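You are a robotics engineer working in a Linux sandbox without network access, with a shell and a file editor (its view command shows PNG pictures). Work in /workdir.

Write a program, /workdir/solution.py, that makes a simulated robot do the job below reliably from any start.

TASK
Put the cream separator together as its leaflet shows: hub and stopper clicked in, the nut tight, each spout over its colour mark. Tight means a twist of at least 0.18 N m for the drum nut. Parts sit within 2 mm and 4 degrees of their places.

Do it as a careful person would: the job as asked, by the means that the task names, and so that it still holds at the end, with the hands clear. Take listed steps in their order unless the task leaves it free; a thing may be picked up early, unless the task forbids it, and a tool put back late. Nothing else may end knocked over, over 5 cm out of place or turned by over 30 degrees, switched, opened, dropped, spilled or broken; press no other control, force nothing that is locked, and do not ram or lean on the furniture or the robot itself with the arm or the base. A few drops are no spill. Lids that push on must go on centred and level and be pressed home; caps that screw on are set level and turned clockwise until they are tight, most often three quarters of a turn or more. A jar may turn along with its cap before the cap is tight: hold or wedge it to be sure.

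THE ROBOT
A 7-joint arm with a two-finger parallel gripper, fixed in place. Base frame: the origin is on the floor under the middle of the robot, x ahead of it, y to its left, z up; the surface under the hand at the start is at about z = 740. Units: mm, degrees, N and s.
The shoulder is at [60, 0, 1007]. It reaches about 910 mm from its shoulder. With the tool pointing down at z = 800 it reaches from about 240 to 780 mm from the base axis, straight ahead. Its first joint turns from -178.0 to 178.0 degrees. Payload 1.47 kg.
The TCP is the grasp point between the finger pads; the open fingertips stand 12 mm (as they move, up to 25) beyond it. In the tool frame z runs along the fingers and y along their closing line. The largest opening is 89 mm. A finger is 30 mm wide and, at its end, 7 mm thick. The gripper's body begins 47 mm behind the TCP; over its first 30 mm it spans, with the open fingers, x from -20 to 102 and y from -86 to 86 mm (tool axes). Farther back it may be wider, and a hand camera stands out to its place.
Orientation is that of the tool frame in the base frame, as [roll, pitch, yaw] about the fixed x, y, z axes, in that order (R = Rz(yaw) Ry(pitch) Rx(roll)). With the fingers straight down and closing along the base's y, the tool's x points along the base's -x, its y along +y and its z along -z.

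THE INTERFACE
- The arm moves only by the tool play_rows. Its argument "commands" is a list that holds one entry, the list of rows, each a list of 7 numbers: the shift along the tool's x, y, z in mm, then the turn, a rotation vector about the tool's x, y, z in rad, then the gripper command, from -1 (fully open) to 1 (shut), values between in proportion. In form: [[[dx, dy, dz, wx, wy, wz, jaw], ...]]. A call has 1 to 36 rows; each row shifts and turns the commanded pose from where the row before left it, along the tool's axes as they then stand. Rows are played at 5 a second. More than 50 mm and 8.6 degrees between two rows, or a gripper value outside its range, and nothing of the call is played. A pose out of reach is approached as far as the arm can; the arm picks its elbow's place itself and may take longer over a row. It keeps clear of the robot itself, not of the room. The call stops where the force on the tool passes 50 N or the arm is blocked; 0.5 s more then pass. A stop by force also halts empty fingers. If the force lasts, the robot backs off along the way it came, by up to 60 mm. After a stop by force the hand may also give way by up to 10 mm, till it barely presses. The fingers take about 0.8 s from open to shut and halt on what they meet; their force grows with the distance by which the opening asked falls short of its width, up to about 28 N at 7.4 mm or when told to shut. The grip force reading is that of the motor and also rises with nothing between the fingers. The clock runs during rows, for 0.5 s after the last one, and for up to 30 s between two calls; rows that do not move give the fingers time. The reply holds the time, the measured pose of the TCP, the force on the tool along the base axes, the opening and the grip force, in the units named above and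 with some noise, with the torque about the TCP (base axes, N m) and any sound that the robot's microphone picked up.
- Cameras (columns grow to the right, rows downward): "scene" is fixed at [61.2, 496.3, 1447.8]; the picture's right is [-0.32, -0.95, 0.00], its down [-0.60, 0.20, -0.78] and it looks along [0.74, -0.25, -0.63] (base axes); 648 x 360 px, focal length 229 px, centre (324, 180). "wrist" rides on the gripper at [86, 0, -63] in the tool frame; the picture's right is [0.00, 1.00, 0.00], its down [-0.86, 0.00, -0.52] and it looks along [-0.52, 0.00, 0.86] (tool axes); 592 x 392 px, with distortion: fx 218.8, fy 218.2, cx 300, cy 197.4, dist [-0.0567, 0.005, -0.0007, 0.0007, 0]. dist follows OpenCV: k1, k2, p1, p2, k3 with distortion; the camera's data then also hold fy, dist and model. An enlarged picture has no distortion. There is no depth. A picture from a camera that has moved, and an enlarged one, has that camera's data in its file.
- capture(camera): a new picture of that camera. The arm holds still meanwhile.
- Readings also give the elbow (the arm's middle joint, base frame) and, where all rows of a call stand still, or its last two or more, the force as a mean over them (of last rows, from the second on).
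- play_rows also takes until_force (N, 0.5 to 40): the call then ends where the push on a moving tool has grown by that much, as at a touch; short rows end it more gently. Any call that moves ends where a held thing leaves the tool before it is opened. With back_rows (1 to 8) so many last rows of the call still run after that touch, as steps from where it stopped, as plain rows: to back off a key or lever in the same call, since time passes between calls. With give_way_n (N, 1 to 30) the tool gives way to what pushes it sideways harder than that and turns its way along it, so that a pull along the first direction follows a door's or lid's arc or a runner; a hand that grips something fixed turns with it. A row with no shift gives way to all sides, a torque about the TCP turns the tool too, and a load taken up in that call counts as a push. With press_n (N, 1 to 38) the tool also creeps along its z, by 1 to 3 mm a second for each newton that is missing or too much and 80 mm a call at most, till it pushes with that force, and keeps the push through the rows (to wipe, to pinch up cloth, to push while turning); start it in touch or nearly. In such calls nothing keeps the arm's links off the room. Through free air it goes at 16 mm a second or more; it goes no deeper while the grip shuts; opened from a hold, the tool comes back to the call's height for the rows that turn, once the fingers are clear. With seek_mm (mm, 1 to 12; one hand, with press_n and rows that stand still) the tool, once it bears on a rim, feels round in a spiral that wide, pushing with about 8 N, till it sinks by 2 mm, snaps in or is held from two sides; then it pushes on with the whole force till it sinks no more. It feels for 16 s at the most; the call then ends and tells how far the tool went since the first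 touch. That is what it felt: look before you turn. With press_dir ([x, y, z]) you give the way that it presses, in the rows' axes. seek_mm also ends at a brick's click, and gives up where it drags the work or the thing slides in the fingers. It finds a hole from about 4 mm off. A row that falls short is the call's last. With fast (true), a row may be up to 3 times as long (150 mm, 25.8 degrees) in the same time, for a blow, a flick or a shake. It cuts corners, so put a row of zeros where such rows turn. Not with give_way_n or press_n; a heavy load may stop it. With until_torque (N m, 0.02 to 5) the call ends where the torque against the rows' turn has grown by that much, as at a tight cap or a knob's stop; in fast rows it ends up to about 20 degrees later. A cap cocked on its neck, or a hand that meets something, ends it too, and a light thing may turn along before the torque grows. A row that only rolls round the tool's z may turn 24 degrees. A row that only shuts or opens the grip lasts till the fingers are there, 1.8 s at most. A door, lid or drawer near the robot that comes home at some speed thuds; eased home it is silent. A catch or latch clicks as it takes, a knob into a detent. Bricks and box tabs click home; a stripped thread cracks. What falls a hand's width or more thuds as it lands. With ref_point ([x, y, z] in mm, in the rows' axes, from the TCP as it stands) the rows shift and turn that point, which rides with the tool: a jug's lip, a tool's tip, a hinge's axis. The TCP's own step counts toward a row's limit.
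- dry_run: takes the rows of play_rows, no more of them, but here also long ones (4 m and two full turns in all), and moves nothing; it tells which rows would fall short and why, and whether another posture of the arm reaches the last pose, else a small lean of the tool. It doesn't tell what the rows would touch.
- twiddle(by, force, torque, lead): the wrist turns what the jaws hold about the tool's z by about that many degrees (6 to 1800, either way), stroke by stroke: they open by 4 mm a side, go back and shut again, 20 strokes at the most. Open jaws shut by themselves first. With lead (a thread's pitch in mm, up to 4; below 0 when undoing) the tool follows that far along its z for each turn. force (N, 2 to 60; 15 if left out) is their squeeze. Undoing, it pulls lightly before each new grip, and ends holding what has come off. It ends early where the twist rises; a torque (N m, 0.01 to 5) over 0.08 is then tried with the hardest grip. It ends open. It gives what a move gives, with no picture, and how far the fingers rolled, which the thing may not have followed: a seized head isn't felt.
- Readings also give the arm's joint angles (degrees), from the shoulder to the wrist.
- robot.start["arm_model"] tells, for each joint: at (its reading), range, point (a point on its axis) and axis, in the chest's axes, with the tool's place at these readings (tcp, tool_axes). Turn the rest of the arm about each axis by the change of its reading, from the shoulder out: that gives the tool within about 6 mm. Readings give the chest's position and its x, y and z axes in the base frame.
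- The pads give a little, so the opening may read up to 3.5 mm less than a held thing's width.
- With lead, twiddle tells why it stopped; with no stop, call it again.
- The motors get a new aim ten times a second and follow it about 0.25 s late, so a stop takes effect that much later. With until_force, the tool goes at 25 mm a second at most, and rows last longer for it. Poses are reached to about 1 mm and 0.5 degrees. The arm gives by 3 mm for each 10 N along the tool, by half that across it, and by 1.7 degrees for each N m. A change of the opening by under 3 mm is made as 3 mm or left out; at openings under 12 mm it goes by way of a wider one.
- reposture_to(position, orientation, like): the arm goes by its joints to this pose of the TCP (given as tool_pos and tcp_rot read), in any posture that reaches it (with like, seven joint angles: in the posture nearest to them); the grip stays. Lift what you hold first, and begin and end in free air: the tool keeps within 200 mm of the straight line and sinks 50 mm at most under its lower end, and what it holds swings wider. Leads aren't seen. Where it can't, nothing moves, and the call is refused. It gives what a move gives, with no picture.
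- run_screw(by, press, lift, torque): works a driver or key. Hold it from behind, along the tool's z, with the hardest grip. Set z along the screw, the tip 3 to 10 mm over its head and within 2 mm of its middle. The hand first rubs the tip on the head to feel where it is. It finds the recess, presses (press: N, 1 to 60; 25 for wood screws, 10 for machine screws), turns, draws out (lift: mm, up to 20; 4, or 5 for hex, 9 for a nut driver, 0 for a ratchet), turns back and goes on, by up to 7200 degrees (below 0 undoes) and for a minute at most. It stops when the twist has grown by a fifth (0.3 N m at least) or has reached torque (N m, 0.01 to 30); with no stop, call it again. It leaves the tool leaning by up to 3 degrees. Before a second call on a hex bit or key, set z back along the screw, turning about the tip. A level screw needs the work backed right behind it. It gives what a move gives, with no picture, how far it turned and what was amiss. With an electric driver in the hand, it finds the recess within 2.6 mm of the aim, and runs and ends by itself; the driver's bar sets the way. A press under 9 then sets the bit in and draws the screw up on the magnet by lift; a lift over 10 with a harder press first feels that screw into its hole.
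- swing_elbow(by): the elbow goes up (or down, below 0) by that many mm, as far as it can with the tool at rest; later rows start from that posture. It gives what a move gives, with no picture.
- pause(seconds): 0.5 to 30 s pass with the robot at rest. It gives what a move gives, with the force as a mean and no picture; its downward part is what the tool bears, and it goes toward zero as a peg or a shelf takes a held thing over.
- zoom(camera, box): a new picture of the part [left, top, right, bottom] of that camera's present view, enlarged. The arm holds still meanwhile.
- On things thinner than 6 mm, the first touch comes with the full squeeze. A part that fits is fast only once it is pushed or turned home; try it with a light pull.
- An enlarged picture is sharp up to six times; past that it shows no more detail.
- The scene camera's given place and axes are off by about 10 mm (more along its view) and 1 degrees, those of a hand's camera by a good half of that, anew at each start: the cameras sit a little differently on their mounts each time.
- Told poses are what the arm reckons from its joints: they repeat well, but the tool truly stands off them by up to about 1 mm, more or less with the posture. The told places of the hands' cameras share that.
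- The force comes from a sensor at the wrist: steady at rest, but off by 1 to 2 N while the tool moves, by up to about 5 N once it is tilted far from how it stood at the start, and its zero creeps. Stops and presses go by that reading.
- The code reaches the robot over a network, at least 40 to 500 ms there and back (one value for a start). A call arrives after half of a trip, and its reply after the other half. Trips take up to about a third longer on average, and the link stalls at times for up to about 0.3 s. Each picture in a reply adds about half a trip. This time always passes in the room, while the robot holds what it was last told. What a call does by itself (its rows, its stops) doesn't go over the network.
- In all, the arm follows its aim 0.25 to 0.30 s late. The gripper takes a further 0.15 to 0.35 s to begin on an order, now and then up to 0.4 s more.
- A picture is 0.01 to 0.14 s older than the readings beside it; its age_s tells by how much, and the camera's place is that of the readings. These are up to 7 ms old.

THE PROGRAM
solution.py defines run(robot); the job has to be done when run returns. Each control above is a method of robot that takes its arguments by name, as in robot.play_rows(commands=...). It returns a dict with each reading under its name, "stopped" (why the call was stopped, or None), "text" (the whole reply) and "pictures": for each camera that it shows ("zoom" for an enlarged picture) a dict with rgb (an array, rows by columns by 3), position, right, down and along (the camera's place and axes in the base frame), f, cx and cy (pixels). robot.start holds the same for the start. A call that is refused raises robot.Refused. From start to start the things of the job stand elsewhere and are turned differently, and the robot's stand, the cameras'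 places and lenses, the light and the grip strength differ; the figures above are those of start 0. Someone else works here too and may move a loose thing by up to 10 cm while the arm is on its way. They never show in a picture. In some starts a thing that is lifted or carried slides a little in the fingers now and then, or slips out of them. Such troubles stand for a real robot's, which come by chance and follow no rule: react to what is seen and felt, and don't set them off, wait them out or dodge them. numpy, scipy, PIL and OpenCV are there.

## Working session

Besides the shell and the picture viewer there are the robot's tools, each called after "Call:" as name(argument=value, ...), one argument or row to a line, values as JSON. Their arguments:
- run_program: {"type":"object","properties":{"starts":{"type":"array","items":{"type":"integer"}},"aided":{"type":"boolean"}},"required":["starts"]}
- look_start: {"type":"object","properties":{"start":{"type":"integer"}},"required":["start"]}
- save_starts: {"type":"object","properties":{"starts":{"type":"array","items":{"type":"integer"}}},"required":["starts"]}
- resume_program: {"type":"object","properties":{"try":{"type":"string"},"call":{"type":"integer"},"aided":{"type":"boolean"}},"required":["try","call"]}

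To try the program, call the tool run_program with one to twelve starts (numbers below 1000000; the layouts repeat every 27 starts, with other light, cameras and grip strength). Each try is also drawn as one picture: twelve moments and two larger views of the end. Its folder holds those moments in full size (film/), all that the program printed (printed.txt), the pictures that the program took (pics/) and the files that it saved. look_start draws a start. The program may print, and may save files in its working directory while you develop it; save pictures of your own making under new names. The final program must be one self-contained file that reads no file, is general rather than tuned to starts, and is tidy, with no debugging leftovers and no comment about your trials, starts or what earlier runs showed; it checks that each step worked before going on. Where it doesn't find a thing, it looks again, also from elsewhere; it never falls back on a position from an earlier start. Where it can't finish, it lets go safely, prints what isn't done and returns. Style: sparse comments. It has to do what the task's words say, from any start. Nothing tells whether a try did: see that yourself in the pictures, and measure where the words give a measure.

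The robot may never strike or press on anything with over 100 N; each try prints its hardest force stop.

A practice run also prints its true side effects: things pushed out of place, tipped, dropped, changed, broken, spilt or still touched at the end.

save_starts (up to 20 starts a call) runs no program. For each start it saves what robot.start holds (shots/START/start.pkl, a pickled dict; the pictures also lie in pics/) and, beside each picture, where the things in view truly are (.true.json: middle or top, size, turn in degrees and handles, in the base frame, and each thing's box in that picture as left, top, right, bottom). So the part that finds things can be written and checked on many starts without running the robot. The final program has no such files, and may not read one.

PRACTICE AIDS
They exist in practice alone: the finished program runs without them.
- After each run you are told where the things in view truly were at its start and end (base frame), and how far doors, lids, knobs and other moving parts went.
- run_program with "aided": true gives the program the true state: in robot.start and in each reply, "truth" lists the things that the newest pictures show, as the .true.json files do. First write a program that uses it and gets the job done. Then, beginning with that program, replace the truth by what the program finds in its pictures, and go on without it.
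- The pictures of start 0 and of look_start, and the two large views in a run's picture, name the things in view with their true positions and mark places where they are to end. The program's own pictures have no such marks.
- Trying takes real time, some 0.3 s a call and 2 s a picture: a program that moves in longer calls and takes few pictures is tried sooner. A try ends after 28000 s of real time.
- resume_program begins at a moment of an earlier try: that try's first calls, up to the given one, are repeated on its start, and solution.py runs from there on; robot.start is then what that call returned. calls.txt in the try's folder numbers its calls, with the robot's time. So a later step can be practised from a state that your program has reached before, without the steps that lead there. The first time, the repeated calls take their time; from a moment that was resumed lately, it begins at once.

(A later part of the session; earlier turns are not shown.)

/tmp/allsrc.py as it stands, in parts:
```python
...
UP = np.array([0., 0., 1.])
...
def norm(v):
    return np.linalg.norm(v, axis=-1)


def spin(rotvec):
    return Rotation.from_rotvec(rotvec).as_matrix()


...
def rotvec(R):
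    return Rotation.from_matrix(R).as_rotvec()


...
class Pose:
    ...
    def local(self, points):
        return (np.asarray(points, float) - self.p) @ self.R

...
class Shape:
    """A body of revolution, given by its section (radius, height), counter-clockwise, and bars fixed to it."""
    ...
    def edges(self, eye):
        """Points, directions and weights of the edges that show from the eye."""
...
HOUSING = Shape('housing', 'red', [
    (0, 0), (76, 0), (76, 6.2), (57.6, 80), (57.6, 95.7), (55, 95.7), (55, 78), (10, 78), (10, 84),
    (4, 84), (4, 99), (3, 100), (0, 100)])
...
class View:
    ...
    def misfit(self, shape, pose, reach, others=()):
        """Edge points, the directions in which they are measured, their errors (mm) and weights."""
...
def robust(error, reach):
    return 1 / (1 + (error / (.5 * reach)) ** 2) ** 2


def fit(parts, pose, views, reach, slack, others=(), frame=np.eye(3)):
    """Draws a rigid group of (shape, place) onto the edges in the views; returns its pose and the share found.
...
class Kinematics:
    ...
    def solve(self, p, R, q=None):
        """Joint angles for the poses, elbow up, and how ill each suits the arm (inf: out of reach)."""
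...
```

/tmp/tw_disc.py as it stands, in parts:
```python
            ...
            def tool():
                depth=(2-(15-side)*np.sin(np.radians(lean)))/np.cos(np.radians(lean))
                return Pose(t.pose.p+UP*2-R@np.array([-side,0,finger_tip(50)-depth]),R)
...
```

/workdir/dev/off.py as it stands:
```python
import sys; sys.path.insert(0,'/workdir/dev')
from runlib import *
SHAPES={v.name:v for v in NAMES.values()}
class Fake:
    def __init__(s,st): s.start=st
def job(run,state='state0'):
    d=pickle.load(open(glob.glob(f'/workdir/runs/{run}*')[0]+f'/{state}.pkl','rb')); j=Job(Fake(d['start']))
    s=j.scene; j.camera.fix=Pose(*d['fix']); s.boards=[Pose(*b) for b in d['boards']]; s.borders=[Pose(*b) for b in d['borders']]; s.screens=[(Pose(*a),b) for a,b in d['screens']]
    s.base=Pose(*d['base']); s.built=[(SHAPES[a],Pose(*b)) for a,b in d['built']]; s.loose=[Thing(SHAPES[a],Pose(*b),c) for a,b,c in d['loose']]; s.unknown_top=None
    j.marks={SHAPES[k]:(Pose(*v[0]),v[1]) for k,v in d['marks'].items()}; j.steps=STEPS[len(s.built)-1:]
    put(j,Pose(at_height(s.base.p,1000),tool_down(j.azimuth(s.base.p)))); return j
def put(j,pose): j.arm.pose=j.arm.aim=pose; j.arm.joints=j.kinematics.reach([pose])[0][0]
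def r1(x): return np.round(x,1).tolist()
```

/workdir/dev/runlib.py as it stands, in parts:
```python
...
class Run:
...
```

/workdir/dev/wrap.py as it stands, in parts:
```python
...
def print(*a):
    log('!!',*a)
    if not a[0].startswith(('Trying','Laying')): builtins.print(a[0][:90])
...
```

Call:
run_program(
  starts=[20,1,3,5],
  aided=true,
)

```text
start 20: the program ran to its end; ended at 134 s after 62 calls; force stops 0; side effects: none; picture: runs/037_start20/film.png
truly, at the start (base frame, mm): separator housing middle [435.0, -27.0, 790.0], turned -88.0 degrees; rubber gasket middle [330.0, 200.0, 760.0], turned -91.0 degrees; cone disc middle [432.0, 370.0, 767.0], turned -90.0 degrees; cone disc middle [370.0, 290.0, 759.0], turned 76.0 degrees; cone disc middle [431.0, 198.0, 767.0], turned -90.0 degrees; cone disc middle [430.0, 112.0, 767.0], turned -90.0 degrees; cone disc middle [357.0, 150.0, 759.0], turned 134.0 degrees; long necked disc middle [264.0, 266.0, 758.0], turned -140.0 degrees; drum hood middle [541.0, 211.0, 777.0], turned -90.0 degrees; skim milk spout middle [351.0, -225.0, 771.0], turned 48.0 degrees; cream spout middle [324.0, -386.0, 771.0], turned -10.0 degrees; float chamber middle [601.0, 356.0, 765.0], turned 69.0 degrees; hollow float middle [473.0, -483.0, 754.0], turned 1.0 degrees; milk bowl middle [601.0, -207.0, 781.0], turned -90.0 degrees; drum hub middle [540.0, 116.0, 790.0], turned -90.0 degrees; drum nut middle [280.0, 64.0, 751.0], turned -168.0 degrees
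truly, at the end (base frame, mm): separator housing middle [435.0, -27.0, 790.0], turned -88.0 degrees; rubber gasket middle [330.0, 200.0, 760.0], turned -91.0 degrees; cone disc middle [432.0, 370.0, 767.0], turned -90.0 degrees; cone disc middle [370.0, 290.0, 759.0], turned 76.0 degrees; cone disc middle [431.0, 198.0, 767.0], turned -90.0 degrees; cone disc middle [430.0, 112.0, 767.0], turned -90.0 degrees; cone disc middle [357.0, 150.0, 759.0], turned 134.0 degrees; long necked disc middle [264.0, 266.0, 758.0], turned -140.0 degrees; drum hood middle [541.0, 211.0, 777.0], turned -90.0 degrees; skim milk spout middle [351.0, -225.0, 771.0], turned 48.0 degrees; cream spout middle [324.0, -386.0, 771.0], turned -10.0 degrees; float chamber middle [601.0, 356.0, 765.0], turned 69.0 degrees; hollow float middle [473.0, -483.0, 754.0], turned 1.0 degrees; milk bowl middle [601.0, -207.0, 781.0], turned -90.0 degrees; drum hub middle [540.0, 116.0, 790.0], turned -90.0 degrees; drum nut middle [280.0, 64.0, 751.0], turned -168.0 degrees
The cream separator is put together.

start 1: the program ran to its end; ended at 140 s after 62 calls; force stops 0; side effects: none; picture: runs/037_start1/film.png
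truly, at the start (base frame, mm): separator housing middle [516.0, -34.0, 790.0], turned -91.0 degrees; rubber gasket middle [390.0, 211.0, 760.0], turned -92.0 degrees; cone disc middle [488.0, 429.0, 756.0], turned 9.0 degrees; cone disc middle [432.0, 287.0, 759.0], turned 18.0 degrees; cone disc middle [490.0, 208.0, 767.0], turned -92.0 degrees; cone disc middle [487.0, 122.0, 767.0], turned -92.0 degrees; cone disc middle [333.0, 400.0, 755.0], turned -23.0 degrees; long necked disc middle [333.0, 246.0, 760.0], turned 51.0 degrees; drum hood middle [630.0, 218.0, 777.0], turned 22.0 degrees; skim milk spout middle [397.0, -234.0, 771.0], turned 48.0 degrees; cream spout middle [367.0, -394.0, 771.0], turned -10.0 degrees; float chamber middle [638.0, 397.0, 764.0], turned 108.0 degrees; hollow float middle [482.0, -490.0, 755.0], turned -85.0 degrees; milk bowl middle [602.0, -220.0, 783.0], turned -89.0 degrees; drum hub middle [649.0, 108.0, 765.0], turned 117.0 degrees; drum nut middle [327.0, 134.0, 752.0], turned 107.0 degrees
truly, at the end (base frame, mm): separator housing middle [516.0, -34.0, 790.0], turned -91.0 degrees; rubber gasket middle [390.0, 211.0, 760.0], turned -92.0 degrees; cone disc middle [488.0, 429.0, 756.0], turned 9.0 degrees; cone disc middle [432.0, 287.0, 759.0], turned 18.0 degrees; cone disc middle [490.0, 208.0, 767.0], turned -92.0 degrees; cone disc middle [487.0, 122.0, 767.0], turned -92.0 degrees; cone disc middle [333.0, 400.0, 755.0], turned -23.0 degrees; long necked disc middle [333.0, 246.0, 760.0], turned 51.0 degrees; drum hood middle [630.0, 218.0, 777.0], turned 22.0 degrees; skim milk spout middle [397.0, -234.0, 771.0], turned 48.0 degrees; cream spout middle [367.0, -394.0, 771.0], turned -10.0 degrees; float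 chamber middle [638.0, 397.0, 764.0], turned 108.0 degrees; hollow float middle [482.0, -490.0, 755.0], turned -85.0 degrees; milk bowl middle [602.0, -220.0, 783.0], turned -89.0 degrees; drum hub middle [649.0, 108.0, 765.0], turned 117.0 degrees; drum nut middle [327.0, 134.0, 752.0], turned 107.0 degrees
The cream separator is put together.

start 3: the program ran to its end; ended at 157 s after 64 calls; force stops 0; side effects: none; picture: runs/037_start3/film.png
truly, at the start (base frame, mm): separator housing middle [421.0, 381.0, 790.0], turned 50.0 degrees; rubber gasket middle [153.0, 451.0, 760.0], turned -46.0 degrees; cone disc middle [143.0, 652.0, 759.0], turned -82.0 degrees; cone disc middle [2.0, 546.0, 759.0], turned -64.0 degrees; cone disc middle [194.0, 540.0, 759.0], turned 116.0 degrees; cone disc middle [285.0, 458.0, 767.0], turned -46.0 degrees; cone disc middle [26.0, 627.0, 757.0], turned 42.0 degrees; long necked disc middle [250.0, 596.0, 762.0], turned 121.0 degrees; drum hood middle [341.0, 640.0, 777.0], turned -142.0 degrees; skim milk spout middle [493.0, 155.0, 771.0], turned 94.0 degrees; cream spout middle [589.0, 23.0, 771.0], turned 36.0 degrees; float chamber middle [277.0, 727.0, 765.0], turned -137.0 degrees; hollow float middle [822.0, 174.0, 756.0], turned -10.0 degrees; milk bowl middle [665.0, 291.0, 783.0], turned 49.0 degrees; drum hub middle [396.0, 576.0, 764.0], turned 73.0 degrees; drum nut middle [235.0, 323.0, 746.0], turned -16.0 degrees
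truly, at the end (base frame, mm): separator housing middle [421.0, 381.0, 790.0], turned 50.0 degrees; rubber gasket middle [153.0, 451.0, 760.0], turned -46.0 degrees; cone disc middle [143.0, 652.0, 759.0], turned -82.0 degrees; cone disc middle [2.0, 546.0, 759.0], turned -64.0 degrees; cone disc middle [194.0, 540.0, 759.0], turned 116.0 degrees; cone disc middle [285.0, 458.0, 767.0], turned -46.0 degrees; cone disc middle [26.0, 627.0, 757.0], turned 42.0 degrees; long necked disc middle [250.0, 596.0, 762.0], turned 121.0 degrees; drum hood middle [341.0, 640.0, 777.0], turned -142.0 degrees; skim milk spout middle [493.0, 155.0, 771.0], turned 94.0 degrees; cream spout middle [589.0, 23.0, 771.0], turned 36.0 degrees; float chamber middle [277.0, 727.0, 765.0], turned -137.0 degrees; hollow float middle [822.0, 174.0, 756.0], turned -10.0 degrees; milk bowl middle [665.0, 291.0, 783.0], turned 49.0 degrees; drum hub middle [396.0, 576.0, 764.0], turned 73.0 degrees; drum nut middle [235.0, 323.0, 746.0], turned -16.0 degrees
The cream separator is put together.

start 5: the program ran to its end; ended at 186 s after 90 calls; force stops 0; side effects: none; picture: runs/037_start5/film.png
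truly, at the start (base frame, mm): separator housing middle [295.0, 392.0, 790.0], turned -41.0 degrees; rubber gasket middle [73.0, 493.0, 760.0], turned -42.0 degrees; cone disc middle [10.0, 682.0, 767.0], turned -41.0 degrees; cone disc middle [32.0, 595.0, 759.0], turned -158.0 degrees; cone disc middle [125.0, 519.0, 763.0], turned 141.0 degrees; cone disc middle [203.0, 511.0, 767.0], turned -41.0 degrees; cone disc middle [235.0, 596.0, 759.0], turned -107.0 degrees; long necked disc middle [24.0, 461.0, 760.0], turned -167.0 degrees; drum hood middle [200.0, 728.0, 777.0], turned 59.0 degrees; skim milk spout middle [399.0, 190.0, 771.0], turned 90.0 degrees; cream spout middle [528.0, 1.0, 771.0], turned 30.0 degrees; float chamber middle [93.0, 807.0, 763.0], turned -12.0 degrees; hollow float middle [599.0, 193.0, 758.0], turned 167.0 degrees; milk bowl middle [581.0, 356.0, 781.0], turned 45.0 degrees; drum hub middle [314.0, 629.0, 765.0], turned -128.0 degrees; drum nut middle [107.0, 437.0, 756.0], turned -121.0 degrees
truly, at the end (base frame, mm): separator housing middle [295.0, 392.0, 790.0], turned -41.0 degrees; rubber gasket middle [73.0, 493.0, 760.0], turned -42.0 degrees; cone disc middle [10.0, 682.0, 767.0], turned -41.0 degrees; cone disc middle [32.0, 595.0, 759.0], turned -158.0 degrees; cone disc middle [125.0, 519.0, 763.0], turned 141.0 degrees; cone disc middle [203.0, 511.0, 767.0], turned -41.0 degrees; cone disc middle [235.0, 596.0, 759.0], turned -107.0 degrees; long necked disc middle [24.0, 461.0, 760.0], turned -167.0 degrees; drum hood middle [200.0, 728.0, 777.0], turned 59.0 degrees; skim milk spout middle [399.0, 190.0, 771.0], turned 90.0 degrees; cream spout middle [528.0, 1.0, 771.0], turned 30.0 degrees; float chamber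 middle [93.0, 807.0, 763.0], turned -12.0 degrees; milk bowl middle [581.0, 356.0, 781.0], turned 45.0 degrees; drum hub middle [314.0, 629.0, 765.0], turned -128.0 degrees; drum nut middle [107.0, 437.0, 756.0], turned -121.0 degrees; drum board middle [113.0, 604.0, 758.0], turned -41.0 degrees
The cream separator is put together.
```

```bash
cd /workdir; for s in 20 1 3 5; do dev/lg 037_start$s/ 2>/dev/null | head -0; grep -h -E 'camera|first|!!' runs/037_start$s/log.txt | cut -c1-120; done; cat > /tmp/cal.py <<'E'
from off import *
def bundle(cam,views,base,shape=HOUSING,scale=False,reaches=(3,2,1.2,.8,.6,.6)):
    base=base.copy(); k_=0
    for reach in reaches:
        H=np.diag([.01]*3+[1e3*.3]*3+[0,0,.5]); g=np.zeros(9)
        for v in views:
            p,d,e,w,c=v.misfit(shape,Pose(base),reach); eye=v.pose
            J=np.c_[-d@eye.R,-np.cross(p-eye.p,d)@eye.R,d]
            k=w*c*robust(e,reach*1.2); k*=30/(k.sum()+10)
            H+=J.T@(J*k[:,None]); g+=J.T@(k*e)
        x=np.linalg.solve(H,g); cam.fix=cam.fix*Pose(x[:3],spin(x[3:6])); base+=x[6:]
    return base
def show(cam): return '%s %s'%(np.round(cam.fix.p,1),np.round(np.degrees(rotvec(cam.fix.R)),2))
if __name__=='__main__':
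  for s in (20,1,3,5):
    r=Run(f'037_start{s}'); ns=sorted(r.pics); V=[r[n] for n in ns]; f0=r.cam.fix
    near,mid,far=V[-16:-9],V[-9:-2],V[-23:-16]; b0=near[0].tool.p-UP*125
    print(s,'first',show(r.cam))
    for name,vs in(('far',far),('near+mid',near+mid),('all',near+mid+far),('far+near4',far+near[::2]),('far+near3',far+near[1::2])):
        r.cam.fix=f0; b=bundle(r.cam,vs,b0); tcp=(r.cam.told*r.cam.fix).local([0,0,20])-r.cam.told.local([0,0,20])
        print('  ',name.ljust(10),show(r.cam),'tcp',np.round(tcp,2),'base',r1(b))
        if name=='all':
            print('     per view',[r1(fit([(HOUSING,Pose())],Pose(b),[v],1.,(3,3,3,.01,.01))[0].p-b) for v in vs[::2]])
E
./py /tmp/cal.py
```

```text
[  53| 28] camera [2.8, 3.8, -1.9] [-0.6, 0.3, -0.2] base [433.3, -27.2, 739.7] err [-1.7, -0.2, -0.3] tilt 0.0/0
[  53| 28] first 28
[ 131| 61] !! The cream separator is put together.
[  52| 27] camera [-3.1, -0.6, -12.9] [-0.5, 0.2, 0.1] base [515.4, -33.1, 739.9] err [-0.6, 0.9, -0.1] tilt 0.0/0
[  52| 27] first 27
[ 137| 61] !! The cream separator is put together.
[  61| 26] camera [-3.9, -1.4, -4.2] [-0.5, -0.1, 0.0] base [421.4, 379.4, 739.5] err [0.4, -1.6, -0.5] tilt 0.0/0
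[  61| 26] first 26
[ 153| 63] !! The cream separator is put together.
[ 104| 55] camera [1.2, -2.2, 2.7] [-0.5, 0.1, -0.1] base [295.8, 390.6, 739.9] err [0.8, -1.4, -0.1] tilt 0.0/0
[ 104| 55] first 55
[ 183| 89] !! The cream separator is put together.
20 first [ 2.8  3.8 -1.9] [-0.57  0.31 -0.17]
   far        [ 2.6  3.  -1.5] [-0.67  0.35 -0.15] tcp [-3.4  -4.42  1.82] base [433.3, -27.0, 738.9]
   near+mid   [ 2.3  4.3 -2.4] [-0.47  0.55 -0.73] tcp [-3.83 -5.29  2.55] base [433.5, -27.4, 740.1]
   all        [ 3.   3.9 -1.7] [-0.49  0.28 -0.2 ] tcp [-3.72 -4.96  1.91] base [433.5, -27.3, 739.4]
     per view [[0.0, -0.2, 0.1], [0.0, -0.0, -0.0], [0.1, 0.0, 0.1], [0.2, -0.3, 0.0], [-0.3, -0.6, -0.6], [-0.2, 0.0, -0.6], [-0.3, 0.2, -0.2], [-0.3, 1.0, -0.8], [-1.1, -0.0, -1.0], [-0.6, -0.3, -0.4], [0.5, 0.1, -0.8]]
   far+near4  [ 2.9  3.8 -1.5] [-0.52  0.31 -0.19] tcp [-3.65 -4.85  1.76] base [433.5, -27.2, 739.3]
   far+near3  [ 2.9  3.8 -1.4] [-0.47  0.3  -0.17] tcp [-3.63 -4.8   1.57] base [433.4, -27.1, 739.1]
1 first [ -3.1  -0.6 -12.9] [-0.51  0.23  0.07]
   far        [ -3.   -0.3 -12.1] [-0.28  0.2   0.13] tcp [ 2.65 -0.38 12.25] base [515.5, -32.9, 739.0]
   near+mid   [ -3.2   1.  -13.4] [-0.1   0.33 -0.27] tcp [ 2.3  -1.21 13.47] base [515.4, -33.0, 740.3]
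   all        [ -2.6   0.2 -12.2] [-0.15  0.12  0.08] tcp [ 2.36 -0.57 12.3 ] base [515.4, -32.9, 739.2]
     per view [[-0.1, -0.1, 0.3], [-0.3, 0.1, -0.2], [-0.3, 0.1, -0.2], [-0.5, 0.2, 0.4], [0.1, -0.4, -0.4], [-0.2, 0.0, -0.6], [0.0, 0.5, -0.9], [-0.4, 0.5, -0.6], [-0.5, -0.2, -0.4], [-0.1, 0.1, 0.1], [0.3, -0.2, -0.0]]
   far+near4  [ -2.5   0.2 -12.1] [-0.19  0.11  0.08] tcp [ 2.33 -0.59 12.25] base [515.4, -32.9, 739.2]
   far+near3  [ -2.8   0.  -12.2] [-0.23  0.17  0.1 ] tcp [ 2.5  -0.54 12.32] base [515.4, -32.9, 739.2]
3 first [-3.9 -1.4 -4.2] [-0.51 -0.15  0.02]
   far        [-4.4 -2.1 -3.9] [-0.61 -0.04  0.02] tcp [4.49 0.8  4.25] base [421.1, 379.4, 738.8]
   near+mid   [-8.5 -1.  -4.7] [-0.52  1.31 -2.21] tcp [4.53 0.19 5.14] base [421.4, 379.3, 739.6]
   all        [-4.5 -1.7 -3.9] [-0.54 -0.01  0.02] tcp [4.55 0.62 4.23] base [421.3, 379.3, 738.8]
     per view [[0.2, 0.1, 0.0], [0.2, 0.1, 0.1], [0.3, 0.1, -0.0], [0.2, -0.1, -0.3], [0.6, -0.4, -0.5], [0.0, -0.8, -0.9], [-0.1, 0.1, -0.9], [-0.4, 0.6, -0.8], [-0.4, -1.1, -0.8], [-0.1, -0.8, -0.4], [0.5, 0.5, -0.8]]
   far+near4  [-4.4 -1.8 -3.8] [-0.53 -0.02  0.01] tcp [4.44 0.65 4.08] base [421.2, 379.4, 738.7]
   far+near3  [-4.6 -1.7 -3.7] [-0.49  0.    0.03] tcp [4.59 0.63 3.97] base [421.1, 379.4, 738.7]
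5 first [ 1.2 -2.2  2.7] [-0.54  0.08 -0.07]
   far        [ 1.7 -2.   2.7] [-0.47 -0.06 -0.06] tcp [-1.57  1.1  -2.47] base [296.1, 390.4, 739.5]
   near+mid   [ 3.5 -2.1  2.7] [-0.46 -0.62  0.81] tcp [-1.79  1.27 -2.42] base [296.0, 390.7, 739.3]
   all        [ 2.  -2.2  2.8] [-0.48 -0.13 -0.05] tcp [-1.76  1.28 -2.57] base [296.0, 390.6, 739.2]
     per view [[-0.1, 0.5, -0.1], [-0.3, 0.2, -0.1], [-0.4, 0.2, -0.2], [-0.0, 0.1, -0.0], [0.1, -0.2, -0.3], [-0.8, -0.1, -0.7], [-0.5, 0.3, -0.8], [-1.1, 0.4, -0.9], [-0.7, -0.7, -0.1], [-0.2, -0.1, 0.5], [0.1, 0.4, -0.6]]
   far+near4  [ 1.8 -2.3  2.7] [-0.53 -0.1  -0.05] tcp [-1.65  1.27 -2.44] base [296.0, 390.6, 739.4]
   far+near3  [ 2. -2.  3.] [-0.44 -0.12 -0.06] tcp [-1.75  1.14 -2.72] base [296.1, 390.6, 739.3]
```

```bash
cd /workdir; cat > /tmp/b.py <<'E'
import sys; sys.path.insert(0,'/tmp')
from cal import *
def build(x):
    a,b,c,d,e,f,g,h,i,k,l=x
    return Shape('housing','red',[(0,0),(a,0),(a,b),(c,d),(c,96),(e,96),(e,f),(g,f),(g,h),(i,h),(i,k-1),(l,k),(0,k)])
x=np.array([76,6.2,57.6,80,55,78,10,84,4,100,3.]); x0=x.copy(); D=[]
for s in (20,1,3,5):
    r=Run(f'037_start{s}'); V=[r[n] for n in sorted(r.pics)][-23:-2]; D.append([r,V,bundle(r.cam,V,V[7].tool.p-UP*125)])
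for reach in (1.2,1,.8,.6,.6,.6):
    sh=build(x); alts=[build(x+.02*np.eye(len(x))[i]) for i in range(len(x))]; N=len(x); H=np.zeros((N+36,N+36)); g=np.zeros(N+36)
    H[:N,:N]+=np.eye(N)*.3; g[:N]-=.3*(x-x0)
    for m,(r,V,base) in enumerate(D):
        idx=np.r_[np.arange(N),N+9*m+np.arange(9)]
        for v in V:
            po=Pose(base); p,d,e,w,c=v.misfit(sh,po,reach); eye=v.pose; Js=[]
            for s2 in alts:
                q=po(s2.edges(po.local(eye.p))[0]); dd=q[np.argmin(norm(p[:,None]-q[None]),1)]-p; Js.append(np.where(norm(dd)<.1,np.sum(dd*d,1)/.02,0))
            J=np.c_[np.array(Js).T,-d@eye.R,-np.cross(p-eye.p,d)@eye.R,d]; k=w*c*robust(e,reach*1.2); k*=30/(k.sum()+10)
            H[np.ix_(idx,idx)]+=J.T@(J*k[:,None]); g[idx]+=J.T@(k*e)
    y=np.linalg.solve(H+1e-3*np.eye(N+36),g); x+=y[:N]
    for m,dd in enumerate(D):
        z=y[N+9*m:N+9*m+9]; dd[0].cam.fix=dd[0].cam.fix*Pose(z[:3],spin(z[3:6])); dd[2]=dd[2]+z[6:]
    print(x.round(2))
print((.3*np.sqrt(np.diag(np.linalg.inv(H)))[:N]).round(2))
for r,V,b in D:
    print(show(r.cam),r1(b),[r1(fit([(sh,Pose())],Pose(b),[v],1.,(3,3,3,.01,.01))[0].p-b) for v in V[::3]])
    pickle.dump((r.cam.fix.p,r.cam.fix.R),open('/workdir/dev/good%s.pkl'%r.dir.split('start')[1],'wb'))
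E
./py /tmp/b.py
```

```text
[ 76.     6.8   57.33  80.71  54.74  78.13   9.98  84.22   3.91 100.11
   3.01]
[ 76.01   7.49  57.23  80.91  54.62  78.19   9.97  84.28   3.88 100.16
   3.03]
[ 76.02   8.12  57.2   80.97  54.57  78.22   9.97  84.3    3.88 100.19
   3.04]
[ 76.03   8.52  57.19  81.    54.55  78.22   9.97  84.32   3.88 100.21
   3.04]
[ 76.03   9.02  57.18  81.03  54.53  78.23   9.97  84.33   3.89 100.22
   3.05]
[ 76.04   9.57  57.18  81.06  54.52  78.23   9.97  84.33   3.89 100.22
   3.05]
[0.03 0.22 0.02 0.26 0.02 0.09 0.02 0.06 0.02 0.06 0.06]
[ 3.1  4.7 -1. ] [-0.26  0.28 -0.2 ] [433.5, -27.3, 739.3] [[-0.0, 0.4, -0.1], [-0.2, -0.2, 0.2], [-0.1, 0.2, -0.4], [-0.1, 0.0, 0.0], [0.1, 0.1, 0.2], [-0.3, -0.2, -0.0], [0.0, -0.1, 0.2]]
[ -2.5   1.4 -11.7] [0.12 0.11 0.06] [515.4, -33.0, 739.4] [[-0.1, 0.0, 0.0], [0.1, -0.1, -0.1], [-0.0, -0.2, 0.2], [-0.3, 0.2, -0.4], [-0.1, 0.1, 0.1], [0.2, 0.1, 0.2], [-0.0, 0.1, -0.3]]
[-4.5 -0.8 -3.7] [-0.33 -0.03  0.01] [421.5, 379.3, 739.0] [[0.2, 0.2, 0.2], [-0.2, 0.1, -0.1], [0.0, 0.1, -0.2], [-0.0, 0.1, 0.2], [-0.1, 0.4, 0.2], [0.1, -0.1, 0.3], [0.1, -0.1, -0.1]]
[ 2.1 -1.4  3.3] [-0.25 -0.13 -0.08] [295.8, 390.7, 739.3] [[-0.2, 0.0, -0.2], [0.2, 0.0, -0.3], [0.0, -0.0, -0.2], [-0.0, -0.0, -0.2], [0.2, 0.1, 0.2], [-0.0, 0.0, 0.2], [-0.2, -0.1, -0.1]]
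```

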